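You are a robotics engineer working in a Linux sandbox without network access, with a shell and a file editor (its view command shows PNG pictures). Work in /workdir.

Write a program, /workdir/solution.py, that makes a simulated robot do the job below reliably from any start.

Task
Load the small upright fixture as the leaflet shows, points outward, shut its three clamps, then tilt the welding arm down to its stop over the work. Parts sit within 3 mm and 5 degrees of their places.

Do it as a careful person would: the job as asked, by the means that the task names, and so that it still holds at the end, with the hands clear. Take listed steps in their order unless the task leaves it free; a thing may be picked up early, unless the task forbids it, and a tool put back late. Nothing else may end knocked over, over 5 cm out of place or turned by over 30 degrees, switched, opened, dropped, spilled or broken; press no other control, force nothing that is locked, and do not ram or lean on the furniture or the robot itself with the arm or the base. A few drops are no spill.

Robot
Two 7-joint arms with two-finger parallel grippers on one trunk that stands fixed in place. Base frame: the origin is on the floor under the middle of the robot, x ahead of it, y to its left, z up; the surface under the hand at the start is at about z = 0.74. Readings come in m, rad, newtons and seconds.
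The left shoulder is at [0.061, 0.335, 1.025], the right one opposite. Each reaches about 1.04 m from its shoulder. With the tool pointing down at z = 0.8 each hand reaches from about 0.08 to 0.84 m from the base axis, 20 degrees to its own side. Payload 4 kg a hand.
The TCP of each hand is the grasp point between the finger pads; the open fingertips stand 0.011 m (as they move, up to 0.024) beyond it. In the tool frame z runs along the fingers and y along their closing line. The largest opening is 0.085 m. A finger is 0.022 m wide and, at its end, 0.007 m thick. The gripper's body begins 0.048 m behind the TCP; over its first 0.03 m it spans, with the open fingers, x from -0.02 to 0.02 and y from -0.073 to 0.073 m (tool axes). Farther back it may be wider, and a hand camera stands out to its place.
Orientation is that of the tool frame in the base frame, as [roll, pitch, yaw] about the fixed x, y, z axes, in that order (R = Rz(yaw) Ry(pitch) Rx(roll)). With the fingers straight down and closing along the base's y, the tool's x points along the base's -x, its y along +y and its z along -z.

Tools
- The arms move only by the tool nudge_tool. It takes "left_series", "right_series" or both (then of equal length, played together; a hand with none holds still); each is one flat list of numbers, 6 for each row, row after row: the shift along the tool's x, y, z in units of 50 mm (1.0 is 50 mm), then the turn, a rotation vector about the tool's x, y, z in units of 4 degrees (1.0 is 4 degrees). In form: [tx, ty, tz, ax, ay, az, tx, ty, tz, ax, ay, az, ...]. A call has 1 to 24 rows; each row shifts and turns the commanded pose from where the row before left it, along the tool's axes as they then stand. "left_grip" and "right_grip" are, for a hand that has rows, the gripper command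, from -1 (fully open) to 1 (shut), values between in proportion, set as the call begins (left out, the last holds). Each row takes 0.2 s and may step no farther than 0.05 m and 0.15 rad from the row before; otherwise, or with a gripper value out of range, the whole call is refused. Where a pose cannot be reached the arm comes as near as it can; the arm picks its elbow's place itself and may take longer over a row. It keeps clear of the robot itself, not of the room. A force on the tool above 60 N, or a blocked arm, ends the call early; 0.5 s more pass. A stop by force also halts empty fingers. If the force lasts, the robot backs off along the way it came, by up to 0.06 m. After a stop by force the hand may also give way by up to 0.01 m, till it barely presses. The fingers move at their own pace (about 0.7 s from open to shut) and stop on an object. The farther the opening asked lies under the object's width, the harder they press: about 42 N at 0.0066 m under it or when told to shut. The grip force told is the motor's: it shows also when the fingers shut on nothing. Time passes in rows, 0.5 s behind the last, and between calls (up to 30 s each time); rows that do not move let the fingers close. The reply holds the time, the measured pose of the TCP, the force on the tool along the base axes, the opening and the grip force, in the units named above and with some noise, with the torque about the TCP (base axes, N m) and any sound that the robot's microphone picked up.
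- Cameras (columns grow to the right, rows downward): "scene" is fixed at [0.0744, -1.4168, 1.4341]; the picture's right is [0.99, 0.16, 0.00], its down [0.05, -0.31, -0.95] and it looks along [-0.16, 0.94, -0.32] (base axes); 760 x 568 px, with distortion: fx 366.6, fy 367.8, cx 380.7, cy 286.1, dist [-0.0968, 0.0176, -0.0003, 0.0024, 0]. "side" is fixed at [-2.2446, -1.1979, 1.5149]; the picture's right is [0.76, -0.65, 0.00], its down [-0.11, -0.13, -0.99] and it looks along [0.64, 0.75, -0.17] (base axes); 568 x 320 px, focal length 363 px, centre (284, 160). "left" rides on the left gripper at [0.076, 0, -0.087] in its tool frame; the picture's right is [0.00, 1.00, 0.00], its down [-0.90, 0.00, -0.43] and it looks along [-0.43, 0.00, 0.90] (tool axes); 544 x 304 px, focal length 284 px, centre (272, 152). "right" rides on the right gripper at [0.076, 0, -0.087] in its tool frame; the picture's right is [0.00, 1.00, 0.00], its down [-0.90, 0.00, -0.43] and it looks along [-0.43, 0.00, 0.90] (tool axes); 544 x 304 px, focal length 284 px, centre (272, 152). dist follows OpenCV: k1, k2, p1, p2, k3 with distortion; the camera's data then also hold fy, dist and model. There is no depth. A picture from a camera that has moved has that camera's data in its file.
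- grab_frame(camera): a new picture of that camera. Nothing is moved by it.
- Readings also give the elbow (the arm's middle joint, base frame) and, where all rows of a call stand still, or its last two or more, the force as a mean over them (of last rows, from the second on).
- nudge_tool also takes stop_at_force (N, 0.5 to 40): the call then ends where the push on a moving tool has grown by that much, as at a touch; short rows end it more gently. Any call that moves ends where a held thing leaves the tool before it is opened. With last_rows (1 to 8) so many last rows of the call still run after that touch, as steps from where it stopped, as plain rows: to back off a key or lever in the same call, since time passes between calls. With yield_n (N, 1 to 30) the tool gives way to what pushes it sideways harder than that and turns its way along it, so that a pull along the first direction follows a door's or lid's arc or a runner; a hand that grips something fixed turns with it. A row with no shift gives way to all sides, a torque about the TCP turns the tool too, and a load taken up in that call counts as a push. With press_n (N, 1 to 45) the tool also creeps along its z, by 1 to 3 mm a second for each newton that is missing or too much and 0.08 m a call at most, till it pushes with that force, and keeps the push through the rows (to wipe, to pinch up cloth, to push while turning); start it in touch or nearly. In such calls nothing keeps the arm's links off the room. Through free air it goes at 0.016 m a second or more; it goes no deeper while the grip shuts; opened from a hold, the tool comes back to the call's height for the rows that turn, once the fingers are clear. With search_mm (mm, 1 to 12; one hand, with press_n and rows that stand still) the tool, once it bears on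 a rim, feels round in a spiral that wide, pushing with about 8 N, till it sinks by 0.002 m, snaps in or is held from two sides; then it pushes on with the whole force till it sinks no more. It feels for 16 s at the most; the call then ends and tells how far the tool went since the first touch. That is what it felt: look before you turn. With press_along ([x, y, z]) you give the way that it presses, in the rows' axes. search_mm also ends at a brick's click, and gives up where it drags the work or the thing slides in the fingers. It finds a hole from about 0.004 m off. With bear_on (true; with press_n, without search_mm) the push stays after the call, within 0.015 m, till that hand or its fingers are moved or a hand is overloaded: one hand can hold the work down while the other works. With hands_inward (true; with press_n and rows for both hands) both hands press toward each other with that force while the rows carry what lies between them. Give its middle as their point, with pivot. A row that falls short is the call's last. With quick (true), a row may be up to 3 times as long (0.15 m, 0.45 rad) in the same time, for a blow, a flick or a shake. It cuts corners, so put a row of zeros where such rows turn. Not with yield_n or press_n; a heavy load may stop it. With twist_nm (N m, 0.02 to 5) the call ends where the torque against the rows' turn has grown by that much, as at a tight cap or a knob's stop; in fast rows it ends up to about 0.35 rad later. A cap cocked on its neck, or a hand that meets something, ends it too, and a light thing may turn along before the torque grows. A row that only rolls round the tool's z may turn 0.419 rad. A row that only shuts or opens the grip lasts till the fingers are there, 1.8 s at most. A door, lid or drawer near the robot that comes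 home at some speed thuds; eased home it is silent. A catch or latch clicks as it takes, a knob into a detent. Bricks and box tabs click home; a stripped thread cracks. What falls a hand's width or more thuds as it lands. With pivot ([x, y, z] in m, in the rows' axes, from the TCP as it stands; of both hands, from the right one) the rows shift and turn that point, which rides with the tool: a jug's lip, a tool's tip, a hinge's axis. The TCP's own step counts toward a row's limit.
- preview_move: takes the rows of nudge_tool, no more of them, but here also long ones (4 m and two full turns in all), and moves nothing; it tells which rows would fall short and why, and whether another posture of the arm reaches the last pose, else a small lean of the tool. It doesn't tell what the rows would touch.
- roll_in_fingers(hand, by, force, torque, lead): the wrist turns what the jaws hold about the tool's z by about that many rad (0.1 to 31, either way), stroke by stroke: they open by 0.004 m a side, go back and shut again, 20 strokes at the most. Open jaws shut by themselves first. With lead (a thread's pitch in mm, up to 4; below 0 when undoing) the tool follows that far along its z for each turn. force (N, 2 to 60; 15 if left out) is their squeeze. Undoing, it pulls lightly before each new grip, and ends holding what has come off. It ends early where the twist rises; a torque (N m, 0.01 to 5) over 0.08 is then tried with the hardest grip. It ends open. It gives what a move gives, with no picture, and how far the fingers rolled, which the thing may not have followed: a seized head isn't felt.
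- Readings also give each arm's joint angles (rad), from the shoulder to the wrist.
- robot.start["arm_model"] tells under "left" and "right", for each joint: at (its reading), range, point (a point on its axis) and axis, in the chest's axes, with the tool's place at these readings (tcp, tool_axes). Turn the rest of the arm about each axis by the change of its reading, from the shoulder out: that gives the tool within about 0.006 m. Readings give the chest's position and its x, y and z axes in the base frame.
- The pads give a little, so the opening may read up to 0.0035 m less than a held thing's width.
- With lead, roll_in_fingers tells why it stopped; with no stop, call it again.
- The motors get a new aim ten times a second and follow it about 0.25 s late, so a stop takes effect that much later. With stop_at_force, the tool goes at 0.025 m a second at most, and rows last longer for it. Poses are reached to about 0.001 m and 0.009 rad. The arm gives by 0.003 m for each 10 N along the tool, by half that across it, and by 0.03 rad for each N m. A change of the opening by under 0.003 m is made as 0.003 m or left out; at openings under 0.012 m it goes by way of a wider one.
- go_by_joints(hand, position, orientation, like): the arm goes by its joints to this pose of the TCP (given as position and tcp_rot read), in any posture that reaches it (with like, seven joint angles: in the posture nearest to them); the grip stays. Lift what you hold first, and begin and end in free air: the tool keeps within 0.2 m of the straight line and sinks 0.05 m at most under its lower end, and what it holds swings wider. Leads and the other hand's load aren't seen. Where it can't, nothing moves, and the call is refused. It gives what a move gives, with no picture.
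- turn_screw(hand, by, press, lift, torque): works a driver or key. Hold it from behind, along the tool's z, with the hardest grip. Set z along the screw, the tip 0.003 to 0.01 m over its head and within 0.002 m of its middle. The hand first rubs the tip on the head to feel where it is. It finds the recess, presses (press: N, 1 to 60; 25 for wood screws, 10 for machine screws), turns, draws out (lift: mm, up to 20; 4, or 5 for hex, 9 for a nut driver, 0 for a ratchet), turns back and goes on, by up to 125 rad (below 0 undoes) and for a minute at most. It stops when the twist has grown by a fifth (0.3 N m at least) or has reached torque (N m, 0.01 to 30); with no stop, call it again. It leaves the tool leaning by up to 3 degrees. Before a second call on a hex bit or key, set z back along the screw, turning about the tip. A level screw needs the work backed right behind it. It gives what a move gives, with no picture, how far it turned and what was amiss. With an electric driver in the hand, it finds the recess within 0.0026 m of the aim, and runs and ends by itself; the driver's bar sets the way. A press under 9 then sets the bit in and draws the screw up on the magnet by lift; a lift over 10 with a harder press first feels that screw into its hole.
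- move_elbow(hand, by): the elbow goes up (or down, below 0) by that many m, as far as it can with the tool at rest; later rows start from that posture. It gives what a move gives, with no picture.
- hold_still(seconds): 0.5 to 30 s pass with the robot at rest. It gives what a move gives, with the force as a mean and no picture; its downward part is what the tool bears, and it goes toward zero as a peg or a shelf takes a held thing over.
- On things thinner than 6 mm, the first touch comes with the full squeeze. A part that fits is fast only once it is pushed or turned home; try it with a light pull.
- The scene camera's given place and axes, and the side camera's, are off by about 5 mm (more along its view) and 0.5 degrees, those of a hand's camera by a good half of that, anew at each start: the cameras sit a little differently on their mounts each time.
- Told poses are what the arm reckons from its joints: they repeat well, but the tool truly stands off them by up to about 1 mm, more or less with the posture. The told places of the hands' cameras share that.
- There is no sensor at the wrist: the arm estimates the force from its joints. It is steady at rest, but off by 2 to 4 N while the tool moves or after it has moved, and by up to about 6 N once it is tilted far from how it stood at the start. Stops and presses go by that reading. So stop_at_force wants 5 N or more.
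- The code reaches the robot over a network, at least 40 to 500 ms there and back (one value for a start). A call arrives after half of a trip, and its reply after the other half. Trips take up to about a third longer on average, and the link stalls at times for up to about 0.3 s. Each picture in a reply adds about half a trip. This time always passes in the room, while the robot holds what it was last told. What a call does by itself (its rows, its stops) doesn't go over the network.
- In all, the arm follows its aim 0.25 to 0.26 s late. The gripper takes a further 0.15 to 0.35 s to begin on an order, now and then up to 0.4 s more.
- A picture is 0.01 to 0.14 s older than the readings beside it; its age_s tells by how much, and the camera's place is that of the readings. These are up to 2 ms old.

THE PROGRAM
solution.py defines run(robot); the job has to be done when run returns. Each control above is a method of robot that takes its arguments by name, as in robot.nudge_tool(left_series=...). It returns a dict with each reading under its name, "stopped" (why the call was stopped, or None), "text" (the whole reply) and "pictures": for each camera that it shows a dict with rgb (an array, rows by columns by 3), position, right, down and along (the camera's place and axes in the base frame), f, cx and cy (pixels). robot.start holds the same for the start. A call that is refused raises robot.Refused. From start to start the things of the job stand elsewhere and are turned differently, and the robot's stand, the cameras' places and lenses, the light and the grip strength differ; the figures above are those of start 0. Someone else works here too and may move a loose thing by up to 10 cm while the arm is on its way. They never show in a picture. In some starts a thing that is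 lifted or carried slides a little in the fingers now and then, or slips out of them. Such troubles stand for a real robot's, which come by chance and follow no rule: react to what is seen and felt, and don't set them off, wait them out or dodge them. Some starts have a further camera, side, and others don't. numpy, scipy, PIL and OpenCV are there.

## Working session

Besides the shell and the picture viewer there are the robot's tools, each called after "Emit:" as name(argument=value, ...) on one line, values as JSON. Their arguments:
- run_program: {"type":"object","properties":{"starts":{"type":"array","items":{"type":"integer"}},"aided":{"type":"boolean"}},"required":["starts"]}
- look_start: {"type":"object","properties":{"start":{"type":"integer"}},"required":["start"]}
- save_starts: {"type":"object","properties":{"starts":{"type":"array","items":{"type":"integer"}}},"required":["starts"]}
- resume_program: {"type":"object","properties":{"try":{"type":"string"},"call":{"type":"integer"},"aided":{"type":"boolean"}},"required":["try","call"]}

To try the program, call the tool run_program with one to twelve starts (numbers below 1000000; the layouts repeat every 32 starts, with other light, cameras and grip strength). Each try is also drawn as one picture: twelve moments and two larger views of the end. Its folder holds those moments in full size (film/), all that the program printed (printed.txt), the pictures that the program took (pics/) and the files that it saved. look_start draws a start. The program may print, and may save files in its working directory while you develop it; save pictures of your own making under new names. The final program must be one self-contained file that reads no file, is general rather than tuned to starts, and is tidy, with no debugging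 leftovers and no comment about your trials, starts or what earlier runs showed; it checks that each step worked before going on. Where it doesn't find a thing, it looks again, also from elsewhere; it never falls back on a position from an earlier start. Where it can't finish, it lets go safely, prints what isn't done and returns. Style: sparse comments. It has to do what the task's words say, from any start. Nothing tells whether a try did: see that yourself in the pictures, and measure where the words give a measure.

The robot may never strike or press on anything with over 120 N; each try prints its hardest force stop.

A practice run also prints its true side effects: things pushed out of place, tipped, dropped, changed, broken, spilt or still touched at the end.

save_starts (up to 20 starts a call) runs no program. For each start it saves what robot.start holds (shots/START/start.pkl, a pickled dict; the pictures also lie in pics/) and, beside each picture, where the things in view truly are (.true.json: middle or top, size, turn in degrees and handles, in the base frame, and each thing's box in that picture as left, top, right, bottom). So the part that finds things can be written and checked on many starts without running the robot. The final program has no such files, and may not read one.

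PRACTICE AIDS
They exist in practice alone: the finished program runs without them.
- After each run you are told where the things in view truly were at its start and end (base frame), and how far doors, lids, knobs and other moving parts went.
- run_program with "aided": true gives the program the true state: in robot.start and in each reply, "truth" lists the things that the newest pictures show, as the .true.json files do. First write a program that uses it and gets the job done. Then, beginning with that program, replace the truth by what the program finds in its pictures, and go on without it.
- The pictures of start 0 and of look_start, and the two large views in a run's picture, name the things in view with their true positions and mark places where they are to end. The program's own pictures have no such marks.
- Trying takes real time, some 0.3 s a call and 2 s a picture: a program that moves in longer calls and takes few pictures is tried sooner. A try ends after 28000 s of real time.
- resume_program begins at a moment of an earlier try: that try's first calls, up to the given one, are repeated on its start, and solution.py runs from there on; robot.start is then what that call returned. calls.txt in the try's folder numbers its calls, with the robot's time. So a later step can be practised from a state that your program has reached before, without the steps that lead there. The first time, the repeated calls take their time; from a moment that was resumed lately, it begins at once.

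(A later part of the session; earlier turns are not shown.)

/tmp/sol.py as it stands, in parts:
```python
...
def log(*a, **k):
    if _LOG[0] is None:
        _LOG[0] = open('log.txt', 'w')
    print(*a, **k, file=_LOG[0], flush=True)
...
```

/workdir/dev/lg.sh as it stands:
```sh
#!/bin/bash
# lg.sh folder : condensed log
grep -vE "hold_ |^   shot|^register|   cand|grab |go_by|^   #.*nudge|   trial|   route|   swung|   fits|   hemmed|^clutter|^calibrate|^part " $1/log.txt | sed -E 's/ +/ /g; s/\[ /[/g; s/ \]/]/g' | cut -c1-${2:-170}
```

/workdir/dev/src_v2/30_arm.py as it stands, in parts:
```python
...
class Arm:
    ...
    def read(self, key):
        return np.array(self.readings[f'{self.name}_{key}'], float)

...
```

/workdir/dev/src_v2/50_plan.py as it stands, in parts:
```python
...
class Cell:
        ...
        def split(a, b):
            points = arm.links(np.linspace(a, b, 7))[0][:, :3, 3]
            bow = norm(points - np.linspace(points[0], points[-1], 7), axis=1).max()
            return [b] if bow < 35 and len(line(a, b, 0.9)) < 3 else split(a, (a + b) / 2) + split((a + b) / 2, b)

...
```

```bash
cd /workdir && cat dev/hook.py dev/show.py dev/shots.py | head -150; cat dev/src/40_see.py
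```

```text
import pickle as _pickle, time as _time
np.set_printoptions(precision=2, suppress=True, linewidth=200, legacy='1.25')
_LOG = [None]
_SHOTS = []
_T0 = _time.process_time()
_N = [0]
def log(*a, **k):
    if _LOG[0] is None:
        _LOG[0] = open('log.txt', 'w')
    print(*a, **k, file=_LOG[0], flush=True)
def pp(T):
    return '%s %s' % (np.round(T[:3, 3], 1), np.round(np.degrees(roll_pitch_yaw(T)), 1))
def log_call(arm, control, arguments, reply):
    _N[0] += 1
    extra = [l for l in reply['text'].split('\n') if l.strip() and not l.startswith(('left_', 'right_', 'time', 'chest', 'left joints', 'right joints', 'truth'))]
    a = {k: (len(v) // 6 if k.endswith('series') else v) for k, v in arguments.items() if k not in ('position', 'orientation', 'like')}
    if control == 'grab_frame':
        log('   #%d grab %s' % (_N[0], arm.name)); return
    log('   #%d t=%.0f cpu=%.0f %s %s -> %s w=%.1f F=%s' % (_N[0], reply.get('time', 0), _time.process_time() - _T0, control[:5], a, pp(arm.tool @ inv(DOWN)), arm.width, arm.force), (reply['stopped'] or '')[:90], load_err(arm), str(extra)[:300] if extra else '')
def keep_shot(cell, view):
    arm = view.arm
    _SHOTS.append(dict(hand=arm.name, pic=arm.readings['pictures'][arm.name], truth=arm.readings.get('truth'), tag=getattr(cell, 'tag', ''), call=_N[0],
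        last={k: v for k, v in arm.readings.items() if k not in ('pictures', 'truth', 'arm_model')}, base=arm.mean_base, lens=arm.lens, wood=arm.wood,
        load=None if arm.load not in cell.parts else cell.parts.index(arm.load), hold=arm.hold, parts=[(p.kind.name, p.pose, p.slot is not None) for p in cell.parts],
        levers=[l.angle for l in (*cell.clamps, cell.welder)]))
    log('   shot', len(_SHOTS) - 1, getattr(cell, 'tag', ''))
def save_shots(robot):
    _pickle.dump((robot.start, _SHOTS), open('shots.pkl', 'wb'))
def log_truth(cell, part):
    truth = cell.arms[0].readings.get('truth')
    if not truth: return ''
    e = truth_err(part, truth, truth_base(cell.robot.start['truth']))
    return 'ERR %s' % (None if e is None else np.round(e, 1))
def load_err(arm):
    truth = arm.readings.get('truth')
    if not truth or arm.load is None: return ''
    e = truth_err(arm.load, truth, truth_base(arm.robot.start['truth']))
    return 'LOAD %s' % (None if e is None else np.round(e, 1))
# show.py run cols scale shot...   (overlay of the model as it stood when the shot was taken)
import sys; sys.path.insert(0,'/workdir/dev')
import warnings; warnings.simplefilter('ignore')
from off import *
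import off
KN={k.name:k for k in (FOOT,UPRIGHT,CROSS)}
def open_run(run):
    d=glob.glob(f'/workdir/runs/{int(run):03d}_*')[0] if str(run).isdigit() else run
    r=R(); r.start,shots=pickle.load(open(d+'/shots.pkl','rb'))
    if shots[0]['lens'].shape!=(4,4):
        keep=sol._LOG[0]; sol._LOG[0]=open('/dev/null','w')
        for hand in ('left','right'):
            j=Job(r); arm=j.arms[hand=='left']
            for a in j.arms: a.base=a.mean_base=shots[-1]['base']
            j.calibrate(arm,[View(arm,r.start['pictures'][hand])]+[View(arm,s['pic']) for s in shots[:4] if s['hand']==hand])
            for s in shots:
                if s['hand']==hand: s['lens']=arm.lens; s['base_']=arm.mean_base
        for s in shots: s['base']=s['base_']
        sol._LOG[0]=keep; pickle.dump((r.start,shots),open(d+'/shots.pkl','wb'))
    return r,shots
def restore(r,sh):
    j=Job(r); arm=j.arms[sh['hand']=='left']; arm.readings.update(sh['last']); arm.readings['truth']=sh['truth']
    for a in j.arms: a.base=a.mean_base=sh['base']; a.wood=sh['wood']
    arm.lens=sh['lens']; arm.calibrated=True; j.arms_in_use=list(j.arms)
    for n,p,s in sh['parts']:
        q=Part(KN[n],p); q.slot=s or None; j.parts.append(q)
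    if sh['load'] is not None: arm.load=j.parts[sh['load']]; arm.hold=sh['hold']
    for l,a in zip((*j.clamps,j.welder),sh['levers']): l.angle=a
    return j,arm,View(arm,sh['pic'])
if __name__=='__main__':
    r,shots=open_run(sys.argv[1]); ims=[]; sol._LOG[0]=open('/dev/null','w')
    for k in sys.argv[4:]:
        sh=shots[int(k.rstrip('p'))]; j,arm,v=restore(r,sh); j.register(v)
        if arm.load: arm.load.pose=arm.tool@arm.hold
        items=[] if k.endswith('p') else [(p.kind.edges,p.pose,j.blockers(p),(0,255,0)) for p in j.parts]
        im=draw(v,items,float(sys.argv[3]),rgb=sh['pic']['rgb']); cv2.putText(im,k+' '+sh['tag'],(4,14),0,0.5,(0,255,255),1); ims.append(im)
    mont(ims,int(sys.argv[2]))
import sys,pickle,cv2,numpy as np
# shots.py pkl out scale cols idx...
S=pickle.load(open(sys.argv[1],'rb'));sc=float(sys.argv[3]);cols=int(sys.argv[4]);idx=[int(i) for i in sys.argv[5:]] or range(len(S))
ims=[]
for i in idx:
    im=cv2.resize(S[i]['pic']['rgb'][::-1,::-1,::-1].copy(),None,fx=sc,fy=sc,interpolation=cv2.INTER_CUBIC if sc>1 else cv2.INTER_AREA)
    cv2.putText(im,str(i)+' '+str(S[i].get('tag','')),(4,16),0,0.6,(0,255,0),1);ims.append(im)
h,w=ims[0].shape[:2];rows=(len(ims)+cols-1)//cols
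M=np.zeros((rows*h,cols*w,3),np.uint8)
for k,i in enumerate(ims): M[k//cols*h:k//cols*h+h,k%cols*w:k%cols*w+w]=i
cv2.imwrite(sys.argv[2],M)
# ---------------------------------------------------------------- pictures

class View:
    """A hand camera's picture. 'nudge' corrects its place for the arm's error in this very posture."""

    def __init__(self, arm, picture):
        self.arm, self.told, self.nudge = arm, camera_pose(picture), np.zeros(6)
        self.focal, self.centre = picture['f'], np.array([picture['cx'], picture['cy']]) - 0.5
        rgb = picture['rgb'].astype(np.float32)
        self.size = rgb.shape[1::-1]
        self.usable = ~hand_mask(round(arm.width), self.size, self.focal, tuple(arm.mount.round(2).ravel()))
        r, g, b = np.moveaxis(np.log(cv2.GaussianBlur(rgb, (0, 0), 0.8) + 6), 2, 0)
        self.warm, self.pink, self.light = r - b, r - 2 * g + b, g
        r, g, b = np.moveaxis(np.sqrt(rgb + 4), 2, 0) * 18
        self.channels = np.dstack([(r + g + b) / 3, r - b, g - (r + b) / 2])

    @property
    def pose(self):
        return self.arm.mean_base @ self.told @ twist(self.nudge) @ self.arm.lens

    def project(self, points):
        """Pixels of points given in the camera's frame."""
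        return points[..., :2] / np.maximum(points[..., 2:], 1) * self.focal + self.centre

    def within(self, pixels):
        """The same view with other pixels to go by."""
        view = copy(self)
        view.usable = pixels
        return view

    def cover(self, solids, grow=0):
        """The pixels that convex solids, given by their corners in the world, cover."""
        mask = np.zeros(self.size[::-1], np.uint8)
        to_camera = inv(self.pose)
        for corners in solids:
            points = carry(to_camera, corners)
            if points[:, 2].min() > 15:
                cv2.fillConvexPoly(mask, cv2.convexHull((self.project(points) * 16).astype(np.int32)), 1, shift=4)
        return cv2.dilate(mask, np.ones((2 * grow + 1, 2 * grow + 1))) > 0

    def ground(self):
        """Where each pixel's ray meets the plane of the bench."""
        pixels = np.dstack(np.meshgrid(*map(np.arange, self.size)))
        rays = np.dstack([(pixels - self.centre) / self.focal, np.ones(self.size[::-1])]) @ self.pose[:3, :3].T
        return self.pose[:3, 3] + rays * self.pose[2, 3] / np.maximum(-rays[..., 2:], 1e-6)

    def flatten(self, image, grid, z):
        """An image laid onto the level plane at height z; zero where the picture doesn't reach."""
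        points = carry(inv(self.pose), grid.level(z))
        pixels = self.project(points).clip(-9, 9999).astype(np.float32)
        return cv2.remap(image.astype(np.float32), pixels, None, cv2.INTER_LINEAR)

    def colour(self, name):
        yellow = np.minimum((-self.pink - 0.25) / 0.25, (self.warm - 0.75) / 0.3)
        red = np.minimum((self.pink - 0.4) / 0.3, (self.warm - 0.55) / 0.3)
        orange = np.minimum((self.warm - 1.1) / 0.3, (0.75 - np.abs(self.pink)) / 0.2)
        return dict(yellow=yellow, red=red, orange=orange)[name].clip(0, 1) * self.usable

    def edge_samples(self, edges, to_camera, blockers):
        """Points on a body's visible edges, the edges' directions and slack; all, and the blockers, in its frame."""
        eye = inv(to_camera)[:3, 3]
        ends = carry(to_camera, edges[:, :2])
        counts = (norm(np.diff(self.project(ends), axis=1)[:, 0], axis=1) / 6).clip(0, 90).astype(int)
        counts *= showing(edges, eye) & (ends[..., 2].min(1) > 15)
        k, points = spread_over(edges, counts)
        pixels = self.project(carry(to_camera, points)).round().astype(int)
        keep = ((pixels > 4) & (pixels < np.array(self.size) - 5)).all(1)
        keep[keep] = self.usable[pixels[keep, 1], pixels[keep, 0]]
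        if len(blockers):
            keep[keep] = ~hidden(points[keep], eye, blockers)
        return points[keep], unit(edges[k, 1] - edges[k, 0])[keep], edges[k, 4, 2][keep]

    def edge_pixels(self, points, ways, scale, reach, shade):
        """The picture's edges next to points in the camera's frame: their pixels, normals and weights."""
        pixels = self.project(points)
        tangents = unit(self.project(points + 0.1 * ways) - pixels)
        normals = tangents[:, ::-1] * (1, -1) * scale[:, None]
        across, along = np.arange(-reach - 1, reach + 1.01, 0.25), np.linspace(-2.4, 2.4, 5)
        at = pixels[:, None, None] + across[:, None, None] * normals[:, None, None] + along[:, None] * tangents[:, None, None]
        strip = cv2.remap(self.channels, at.reshape(len(at), -1, 2).astype(np.float32), None, cv2.INTER_CUBIC,
                          borderMode=cv2.BORDER_REPLICATE).reshape(*at.shape[:3], 3).mean(2)
        slope, across = norm((strip[:, 4:] - strip[:, :-4]) * (shade, 1, 1), axis=2), across[2:-2]
        inner = slope[:, 1:-1]
        peaks = inner * ((inner >= slope[:, :-2]) & (inner > slope[:, 2:])) * np.exp(-1.2 * (across[1:-1] / reach) ** 2)
        best, rows = peaks.argmax(1) + 1, np.arange(len(at))
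        a, b, c = (slope[rows, best + k] for k in (-1, 0, 1))
        offset = across[best] + (0.125 * (a - c) / np.minimum(a - 2 * b + c, -1e-6)).clip(-0.25, 0.25)
        return pixels + offset[:, None] * normals, normals / scale[:, None] ** 2, ((b - 2.5) / 9).clip(0, 1) * (peaks.max(1) > 0)

    @cached_property
    def edge_maps(self):
        """For eight directions, how near each pixel is to a clear edge across that direction."""
        smooth = cv2.GaussianBlur(self.channels, (0, 0), 0.7) * np.float32((0.7, 1, 1))
        du, dv = (cv2.Sobel(smooth, -1, *order, scale=1 / 8) for order in ((1, 0), (0, 1)))
        ways = [(np.cos(a), np.sin(a)) for a in np.arange(8) * np.pi / 8]
        slopes, maps = [norm(du * c + dv * s, axis=2).astype(np.float32) for c, s in ways], []
        for slope, (c, s) in zip(slopes, ways):
            beside = [cv2.warpAffine(slope, np.array([[1, 0, k * c], [0, 1, k * s]]), self.size) for k in (-1, 1)]
            ridge = ((slope - 1.8) / 3.5).clip(0, 1) * (slope >= np.maximum(*beside)) * (slope > 0.9 * np.max(slopes, 0))
            maps.append(np.max([cv2.dilate(ridge, cv2.getStructuringElement(cv2.MORPH_ELLIPSE, (n, n))) * weight
                                for n, weight in ((3, 1), (5, 0.8), (7, 0.5), (9, 0.25))], 0))
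        return np.array(maps)

    def scan(self, edges, poses):
        """For many poses of a body in the camera's frame: the weight of its edges that the picture bears out, and of all."""
        counts = np.clip(norm(edges[:, 0] - edges[:, 1], axis=1) // 7, 0, 8).astype(int)
        k, points = spread_over(edges, counts)
        ahead, weights = points + unit(edges[k, 1] - edges[k, 0]), 1 / (1 + 2 * edges[k, 4, 2] ** 2)
        sums = []
        for batch in np.array_split(poses, 1 + len(poses) // 2000):
            eyes = -np.einsum('nji,nj->ni', batch[:, :3, :3], batch[:, :3, 3])
            n, p = np.nonzero(showing(edges, eyes[:, None])[:, k])
            pixels, next_to = (self.project((q @ batch[:, :3, :3].transpose(0, 2, 1))[n, p] + batch[n, :3, 3])
                               for q in (points, ahead))
            u, v = pixels.round().clip(0, np.array(self.size) - 1).astype(int).T
            weight = weights[p] * self.usable[v, u] * (np.abs(pixels - self.centre) < self.centre - 3).all(1)
            way = (np.arctan2(*(next_to - pixels).T[::-1]) * 8 / np.pi + 4).round().astype(int) % 8
            sums.append([np.bincount(n, w, len(batch)) for w in (weight * self.edge_maps[way, v, u], weight)])
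        return np.concatenate(sums, 1)


def showing(edges, eye):
    facing = (edges[:, 2:4] * (eye - edges[:, 0])[..., None, :]).sum(-1) > 0
    return np.where(facing.all(-1), edges[:, 4, 1], facing.any(-1) * edges[:, 4, 0]) > 0


def spread_over(edges, counts):
    """So many points along each edge, and the edge of each."""
    k = np.repeat(np.arange(len(edges)), counts)
    along = (np.arange(len(k)) - np.repeat(np.cumsum(counts) - counts, counts) + 0.5) / counts[k]
    return k, edges[k, 0] + along[:, None] * (edges[k, 1] - edges[k, 0])


def leaders(poses, scores, points, count, distance=4.):
    """The best scored poses that differ in where they put some points."""
    order, best = np.argsort(-scores)[:4000], []
    places = points @ poses[order, :3, :3].transpose(0, 2, 1) + poses[order, None, :3, 3]
    while len(order) and len(best) < count:
        best.append(poses[order[0]])
        far = norm(places - places[0], axis=2).max(1) > distance
        order, places = order[far], places[far]
    return best


@lru_cache(None)
def hand_mask(width, size, focal, mount):
    mount = np.reshape(mount, (4, 4))
    u, v = np.meshgrid(*[(np.arange(0, n, 4) + 2 - n / 2) / focal for n in size])
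    rays = carry(mount, 300 * np.stack([u.ravel(), v.ravel(), np.ones(u.size)], 1))
    mask = hidden(rays, mount[:3, 3], hand_boxes(width)[:12], -2.5).reshape(u.shape).astype(np.uint8)
    return cv2.dilate(cv2.resize(mask, size, interpolation=cv2.INTER_NEAREST), np.ones((7, 7))) > 0


class Grid:
    def __init__(self, x0, x1, y0, y1, cell):
        self.origin, self.cell = np.array([x0, y0], float), cell
        self.points = np.moveaxis(np.mgrid[x0:x1:cell, y0:y1:cell], 0, 2).astype(float)
        self.shape = self.points.shape[:2]

    def level(self, z):
        return np.dstack([self.points, np.full(self.shape, z)])

    def index(self, points):
        cells = ((np.asarray(points)[..., :2] - self.origin) / self.cell).round().astype(int)
        return tuple(np.moveaxis(cells.clip(0, np.array(self.shape) - 1), -1, 0))


class Sighting:
    """A body in a view. place(x) gives its pose in the camera's frame for the unknowns x."""

    def __init__(self, view, edges, place, blockers=(), shade=1.):
        self.view, self.edges, self.place = view, edges, place
        self.blockers, self.shade = blockers, shade
        self.count = self.weight = self.support = 0

    def measure(self, x, reach):
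        pose = self.place(x)
        self.points, ways, slack = self.view.edge_samples(self.edges, pose, self.blockers)
        self.count, seen = len(self.points), carry(pose, self.points)
        self.scale = np.hypot(1, slack * self.view.focal / seen[:, 2])
        self.weight = np.sum(self.scale ** -2)
        if self.count:
            self.found = self.view.edge_pixels(seen, ways @ pose[:3, :3].T, self.scale, reach, self.shade)

    def misses(self, x):
        return ((self.view.project(carry(self.place(x), self.points)) - self.found[0]) * self.found[1]).sum(1)


def align(sightings, spread, reaches, x=None):
    """Fits the unknowns, which are expected within spread of zero, to the pictures' edges."""
    spread = np.array(spread, float)
    x = np.zeros(len(spread)) if x is None else np.array(x, float)
    for reach in reaches:
        for sighting in sightings:
            sighting.measure(x, reach)
        seen = [s for s in sightings if s.count]
        if not seen:
            break
        weights = np.concatenate([s.found[2] for s in seen])
        miss = np.concatenate([s.misses(x) for s in seen])
        slopes = np.stack([np.concatenate([s.misses(x + 0.01 * e) for s in seen]) - miss for e in np.eye(len(x))], 1) / 0.01
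        step = np.zeros(len(x))
        for softness in (0.5, 0.35, 0.25, 0.25):
            weighted = slopes.T * weights / (1 + ((miss + slopes @ step) / (softness * reach)) ** 2)
            step = -np.linalg.solve(weighted @ slopes + np.diag(spread ** -2), weighted @ miss + x / spread ** 2)
        x += step
        for s in seen:
            s.support = np.average(np.minimum(2 * s.found[2], 1) * (np.abs(s.misses(x)) < 0.9), weights=s.scale ** -2)
    return x


def support(sightings):
    return sum(s.support * s.weight for s in sightings) / max(1, sum(s.weight for s in sightings))


class Match:
    """A fitted pose. support is the share of its edges that the pictures bear out; evidence also grows with their length."""

    def __init__(self, pose, sightings):
        self.pose, self.support, self.weight = pose, support(sightings), sum(s.weight for s in sightings)
        self.evidence = self.weight * (self.support - 0.5)


def spot_fixture(views, levers):
    """The fixture's likeliest pose in the world as it is assumed so far, and its score from 0 to 1."""
    grid, pad = Grid(-480, 560, -800, 800, 4), 45
    marks = [('yellow', carry(bar, (0, k, 0))[:2], 33, 1) for bar in BARS for k in (-0.6, 0, 0.6)]
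    marks += [('yellow', (13, y), 84, 1) for y in (-20, 0, 20)] + [('yellow', (0, y), 33, -3) for y in (-NEST_Y, NEST_Y)]
    marks += [('yellow', (13, y), z, 1.5) for y in (-60, 60) for z in (140, 170)]
    marks += [('red', lever.grip(0)[:2], round(lever.grip(0)[2]), 4) for lever in levers] + [('orange', (125, 8), 293, 3)]
    layers = {}
    for colour, z in {(m[0], m[2]) for m in marks}:
        layer = np.max([view.flatten(view.colour(colour), grid, z) for view in views], 0)
        layers[colour, z] = cv2.GaussianBlur(cv2.dilate(layer, np.ones((3, 3))), (0, 0), 0.8)
    best = (-1, None)
    for yaw in range(-90, 91, 3):
        score = 0
        for colour, point, z, weight in marks:
            i, j = pad + (turn(z=yaw)[:2, :2] @ point / grid.cell).round().astype(int)
            score = score + weight * layers[colour, z][i:i - 2 * pad, j:j - 2 * pad]
        i, j = np.unravel_index(score.argmax(), score.shape)
        if score[i, j] > best[0]:
            best = (score[i, j], shift(*grid.points[i + pad, j + pad]) @ turn(z=yaw))
    return best[1], best[0] / sum(m[3] for m in marks if m[3] > 0)
```

```bash
cd /workdir && cat > dev/tconfirm.py <<'E'
import glob,re,sys,numpy as np
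rows=[]
for d in sorted(glob.glob('runs/01[4-9]_*')+glob.glob('runs/02*_*')):
    L=open(d+'/log.txt').read().split('\n')
    last=None
    for i,l in enumerate(L):
        m=re.match(r'   shot (\d+) (confirm|inspect) (.*)',l)
        if m:
            for l2 in L[i+1:i+5]:
                m2=re.match(r'locate [a-z ]+\[(.*?)\] ([\d.]+) (\d+) \[(.*?)\].*ERR \[(.*?)\]',l2)
                if m2:
                    ch=np.array(m2[1].split(),float); err=np.array(m2[5].split(),float)
                    rows.append((d[5:],int(m[1]),m[2],m[3],float(m2[2]),int(m2[3]),round((float(m2[2])-.5)*int(m2[3]),1),round(np.linalg.norm(ch[:3]),1),np.round(err[:3],0)))
                    break
for what in ('confirm','inspect'):
    r=[x for x in rows if x[2]==what]
    print(what,len(r))
    for x in sorted(r,key=lambda x:x[6])[:26]: print('  ',*x)
    print(' big err:')
    for x in r:
        if np.linalg.norm(x[8])>4: print('  ',*x)
E
python dev/tconfirm.py; grep -n "shot.*\(confirm\|inspect\) upright" runs/016_start32/log.txt | head -3
```

```text
confirm 265
   015_start4 16 confirm foot 0.05 56 -25.2 1.2 [-63.   6.  -0.]
   014_start9 11 confirm foot 0.0 44 -22.0 6.3 [-89. -18.   0.]
   015_start14 60 confirm cross tube 0.03 38 -17.9 0.1 [-32. -91.  -0.]
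   016_start17 21 confirm upright 0.01 20 -9.8 3.4 [ 80. -42.   0.]
   016_start34 36 confirm upright 0.14 23 -8.3 0.2 [-54.  38.  -0.]
   016_start18 18 confirm foot 0.49 46 -0.5 0.8 [ 2. -1. -4.]
   016_start32 26 confirm upright 0.53 23 0.7 0.2 [ -7. -57.   0.]
   016_start18 16 confirm foot 0.52 46 0.9 0.3 [ 0.  0. -4.]
   015_start16 11 confirm foot 0.55 71 3.6 0.7 [-0. -1.  0.]
   016_start21 21 confirm upright 0.72 26 5.7 0.3 [-1.  0.  0.]
   014_start9 27 confirm upright 0.79 23 6.7 1.4 [1. 1. 0.]
   014_start2 36 confirm upright 0.81 25 7.8 0.4 [-1.  1. -0.]
   016_start34 16 confirm foot 0.61 72 7.9 1.0 [ 0. -1.  0.]
   014_start11 33 confirm upright 0.82 26 8.3 2.3 [-2.  1.  0.]
   016_start20 31 confirm upright 0.82 27 8.6 1.1 [0. 1. 0.]
   015_start15 28 confirm upright 0.81 28 8.7 1.2 [-0.  0.  0.]
   014_start2 26 confirm upright 0.85 26 9.1 0.3 [-1.  1.  0.]
   015_start6 30 confirm upright 0.84 28 9.5 0.3 [ 1.  0. -0.]
   014_start0 31 confirm upright 0.81 31 9.6 2.3 [-2.  1.  0.]
   016_start18 56 confirm cross tube 0.87 26 9.6 1.3 [ 0. -2.  0.]
   016_start19 21 confirm upright 0.82 30 9.6 1.3 [-0.  1. -0.]
   015_start7 22 confirm upright 0.86 27 9.7 0.4 [-1.  2. -0.]
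   016_start18 52 confirm cross tube 0.96 21 9.7 0.9 [ 2.  1. -0.]
   016_start19 31 confirm upright 0.83 30 9.9 2.5 [2. 1. 0.]
   016_start18 49 confirm cross tube 0.96 22 10.1 1.1 [ 1.  0. -0.]
   016_start32 35 confirm upright 0.69 53 10.1 1.4 [ 1.  0. -0.]
 big err:
   014_start9 11 confirm foot 0.0 44 -22.0 6.3 [-89. -18.   0.]
   015_start14 60 confirm cross tube 0.03 38 -17.9 0.1 [-32. -91.  -0.]
   015_start4 16 confirm foot 0.05 56 -25.2 1.2 [-63.   6.  -0.]
   016_start17 21 confirm upright 0.01 20 -9.8 3.4 [ 80. -42.   0.]
   016_start18 18 confirm foot 0.49 46 -0.5 0.8 [ 2. -1. -4.]
   016_start32 26 confirm upright 0.53 23 0.7 0.2 [ -7. -57.   0.]
   016_start34 36 confirm upright 0.14 23 -8.3 0.2 [-54.  38.  -0.]
inspect 300
   014_start5 4 inspect foot 0.0 72 -36.0 0.0 [-14. -82.   0.]
   016_start35 4 inspect foot 0.0 68 -34.0 0.0 [ 37. -82.  -0.]
   014_start4 34 inspect upright 0.41 63 -5.7 1.7 [-91.  82. -80.]
   016_start4 26 inspect upright 0.44 74 -4.4 176.0 [4. 2. 0.]
   014_start9 86 inspect upright 0.42 41 -3.3 9.4 [-163. -381.    0.]
   014_start9 54 inspect upright 0.44 39 -2.3 182.1 [-163. -381.    0.]
   014_start4 37 inspect upright 0.48 85 -1.7 4.6 [-91.  84. -80.]
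   014_start8 29 inspect upright 0.48 53 -1.1 1.2 [-62.  74. -80.]
   014_start9 37 inspect upright 0.49 76 -0.8 2.5 [-185. -461.    0.]
   014_start9 69 inspect upright 0.49 76 -0.8 0.3 [-187. -386.    0.]
   016_start4 23 inspect upright 0.49 73 -0.7 177.0 [4. 1. 0.]
   014_start9 85 inspect upright 0.54 74 3.0 183.8 [-171. -387.    0.]
   015_start7 49 inspect cross tube 0.57 52 3.6 0.6 [-0. -0. -0.]
   014_start9 84 inspect upright 0.55 77 3.9 176.6 [-171. -387.    0.]
   016_start4 28 inspect upright 0.55 77 3.9 0.9 [0. 1. 0.]
   014_start9 53 inspect upright 0.56 75 4.5 181.7 [-170. -379.    0.]
   015_start9 45 inspect cross tube 0.59 53 4.8 1.2 [-0. -0. -0.]
   014_start8 20 inspect upright 0.57 74 5.2 2.8 [2. 0. 0.]
   015_start14 70 inspect cross tube 0.6 52 5.2 0.5 [ 1. -1. -0.]
   014_start9 52 inspect upright 0.57 76 5.3 180.6 [-171. -381.    0.]
   015_start9 21 inspect upright 0.58 78 6.2 2.5 [ 2. -1.  0.]
   016_start18 17 inspect foot 0.6 62 6.2 1.3 [ 2. -1. -4.]
   016_start21 24 inspect upright 0.64 56 7.8 3.7 [ 0. -0. -0.]
   016_start4 22 inspect upright 0.59 88 7.9 180.8 [-3.  1.  0.]
   015_start16 40 inspect cross tube 0.65 55 8.3 0.7 [-0. -0. -0.]
   014_start9 25 inspect upright 0.62 79 9.5 1.0 [0. 0. 0.]
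 big err:
   014_start4 34 inspect upright 0.41 63 -5.7 1.7 [-91.  82. -80.]
   014_start4 37 inspect upright 0.48 85 -1.7 4.6 [-91.  84. -80.]
   014_start5 4 inspect foot 0.0 72 -36.0 0.0 [-14. -82.   0.]
   014_start8 29 inspect upright 0.48 53 -1.1 1.2 [-62.  74. -80.]
   014_start9 37 inspect upright 0.49 76 -0.8 2.5 [-185. -461.    0.]
   014_start9 52 inspect upright 0.57 76 5.3 180.6 [-171. -381.    0.]
   014_start9 53 inspect upright 0.56 75 4.5 181.7 [-170. -379.    0.]
   014_start9 54 inspect upright 0.44 39 -2.3 182.1 [-163. -381.    0.]
   014_start9 69 inspect upright 0.49 76 -0.8 0.3 [-187. -386.    0.]
   014_start9 84 inspect upright 0.55 77 3.9 176.6 [-171. -387.    0.]
   014_start9 85 inspect upright 0.54 74 3.0 183.8 [-171. -387.    0.]
   014_start9 86 inspect upright 0.42 41 -3.3 9.4 [-163. -381.    0.]
   016_start18 17 inspect foot 0.6 62 6.2 1.3 [ 2. -1. -4.]
   016_start18 37 inspect upright 0.82 62 19.8 4.0 [4. 2. 0.]
   016_start34 25 inspect upright 0.84 63 21.4 4.4 [5. 1. 0.]
   016_start35 4 inspect foot 0.0 68 -34.0 0.0 [ 37. -82.  -0.]
   016_start4 23 inspect upright 0.49 73 -0.7 177.0 [4. 1. 0.]
   016_start4 25 inspect upright 0.61 88 9.7 180.4 [-4.  1.  0.]
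   016_start4 26 inspect upright 0.44 74 -4.4 176.0 [4. 2. 0.]
470:   shot 25 inspect upright
480:   shot 26 confirm upright
738:   shot 34 inspect upright
```

```bash
cd /workdir && export OMP_NUM_THREADS=1 OPENBLAS_NUM_THREADS=1 && timeout 200 python dev/show.py runs/016_start32 2 1.4 25 26 27 28 && cp /tmp/a.png /tmp/a32.png && timeout 200 python dev/show.py runs/016_start18 2 1.4 15 16 17 18 && cp /tmp/a.png /tmp/a18.png && bash dev/lg.sh runs/016_start18 190 | grep -v searched | sed -n '/PICK left foot/,/slot left foot/p'
```

```text
PICK left foot right left foot 0 [106.8 -208.9 32.2] [0. 40. -105.] [0. 75.2 29.8] [-0. -0. 0.]
locate foot [-0. -0.93 0.12 0.01 -0.04 -0.02] 1.0 76 [36, 36, 36, 37, 36, 36, 38, 37, 1, 1, 36] [110.4 -199.1 0.1] [0. -0. 75.] ERR [0.4 -0.1 0.1 -0. 0.]
locate foot [0.21 0.18 0.08 0.01 -0.08 -0.33] 0.96 51 [24, 24, 13, 18, 2, -3, 7, 11, 3, -3, 0] [110.3 -198.9 0.2] [0. -0.1 74.6] ERR [0.3 0.1 0.2 -0.4 0.]
hold [0.28 -0.08 0.84] [0.03 -0.31 0.06] ERR [-0.7 0.4 -1. -0.3 0.]
PUT left foot right left foot 0 [106.8 -208.9 32.2] [0. 40. -105.] [0. 75.2 29.8] [-0. -0. 0.]
SETBACK the foot slipped out
 chain 23 [('right', array([0., 75., 30.]), 13.4)]
PICK left foot right left foot 0 [-67.7 -185.5 32.2] [0. 40. -101.9] [0. 75.2 29.8] [-0. -0. 0.]
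locate foot [-0.01 2.24 0.03 -0.04 0.02 -1.26] 0.68 68 [12, 11, 10, 12, 10, -7, 12, 11, 12, 12, -10] [-67.7 -174.9 0.] [-0. 0. 76.8] ERR [0.3 0.1 -4. -0.2 8.]
locate foot [0.2 -0.16 0.03 -0.01 0.02 -0.58] 0.52 46 [1, 0, -5, -2, -9, -6, -3, -9, -13, -8, -12] [-67.5 -174.7 0.1] [-0.1 0. 76.2] ERR [0.5 0.3 -3.9 -0.8 8.]
SETBACK the fingers met something
 chain 12 [('right', array([0., 75., 30.]), 11.9)]
PICK left foot right left foot 0 [-77.6 -172.2 32.3] [0. 40.1 166.2] [0. 75.2 29.8] [-0. -0. 90.]
locate foot [-0.25 -1.25 0.04 0. -0.01 -1.36] 0.6 62 [3, 3, 5, 4, -2, 6, 2, -10, 6, 4, 3] [-66.4 -175.3 0.1] [-0.1 0. 74.9] ERR [1.6 -1.2 -3.9 -2.1 8.]
locate foot [0.2 -0.81 0.03 -0.01 -0.01 0.27] 0.49 46 [0, -3, -2, -3, -8, -6, -6, -2, -3, -10, -12] [-65.5 -175.3 0.1] [-0.1 0. 75.1] ERR [2.5 -1.3 -3.9 -1.9 8.]
hold [0.79 0.03 -0.73] [-0.27 0.02 0.03] ERR [2.2 1. -3.6 -0.1 10.]
PUT left foot right left foot 0 [-77.6 -172.2 32.3] [0. 40.1 166.2] [0. 75.2 29.8] [-0. -0. 90.]
hold [-0.14 0.03 -0.06] [-0.04 0.02 0.05] ERR [0.9 1.9 -2. 0.1 10.]
hold [0.29 0.02 -0.06] [-0.06 0.02 0.06] ERR [1.2 1.7 -2.7 0.2 10.]
hold [0.46 0.03 -0.9] [-0.05 0.02 -0.] ERR [1. 1.5 -0.8 0.2 10.]
lowered to 3.18
hold [0.03 0.03 -0.5] [-0.22 0.01 -0.04] ERR [1. 1.2 -1.5 0.1 9.]
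lowered to 2.42
hold [-0.13 0.02 -0.07] [-0.43 -0. -0.04] ERR [0.8 1.6 -0.9 -0.1 9.]
lowered to 2.49
hold [-0.21 0.02 -0.11] [-0.56 0. -0.04] ERR [0.9 1.3 -1. -0.1 8.]
lowered to 1.76
locate foot [0.22 -1.39 1.54 0.08 -0.24 -0.06] 0.84 97 [28, -27, -28, -15, -26, -20, -20, 23, 14, 16, 32] [-0.5 74.2 31.3] [0.1 -0.2 -0.1] ERR [-0.5 -0.8 1.3 -0.1 0.]
slot left foot [-0.5 -1. 1.54] 0.2547372516291076
```

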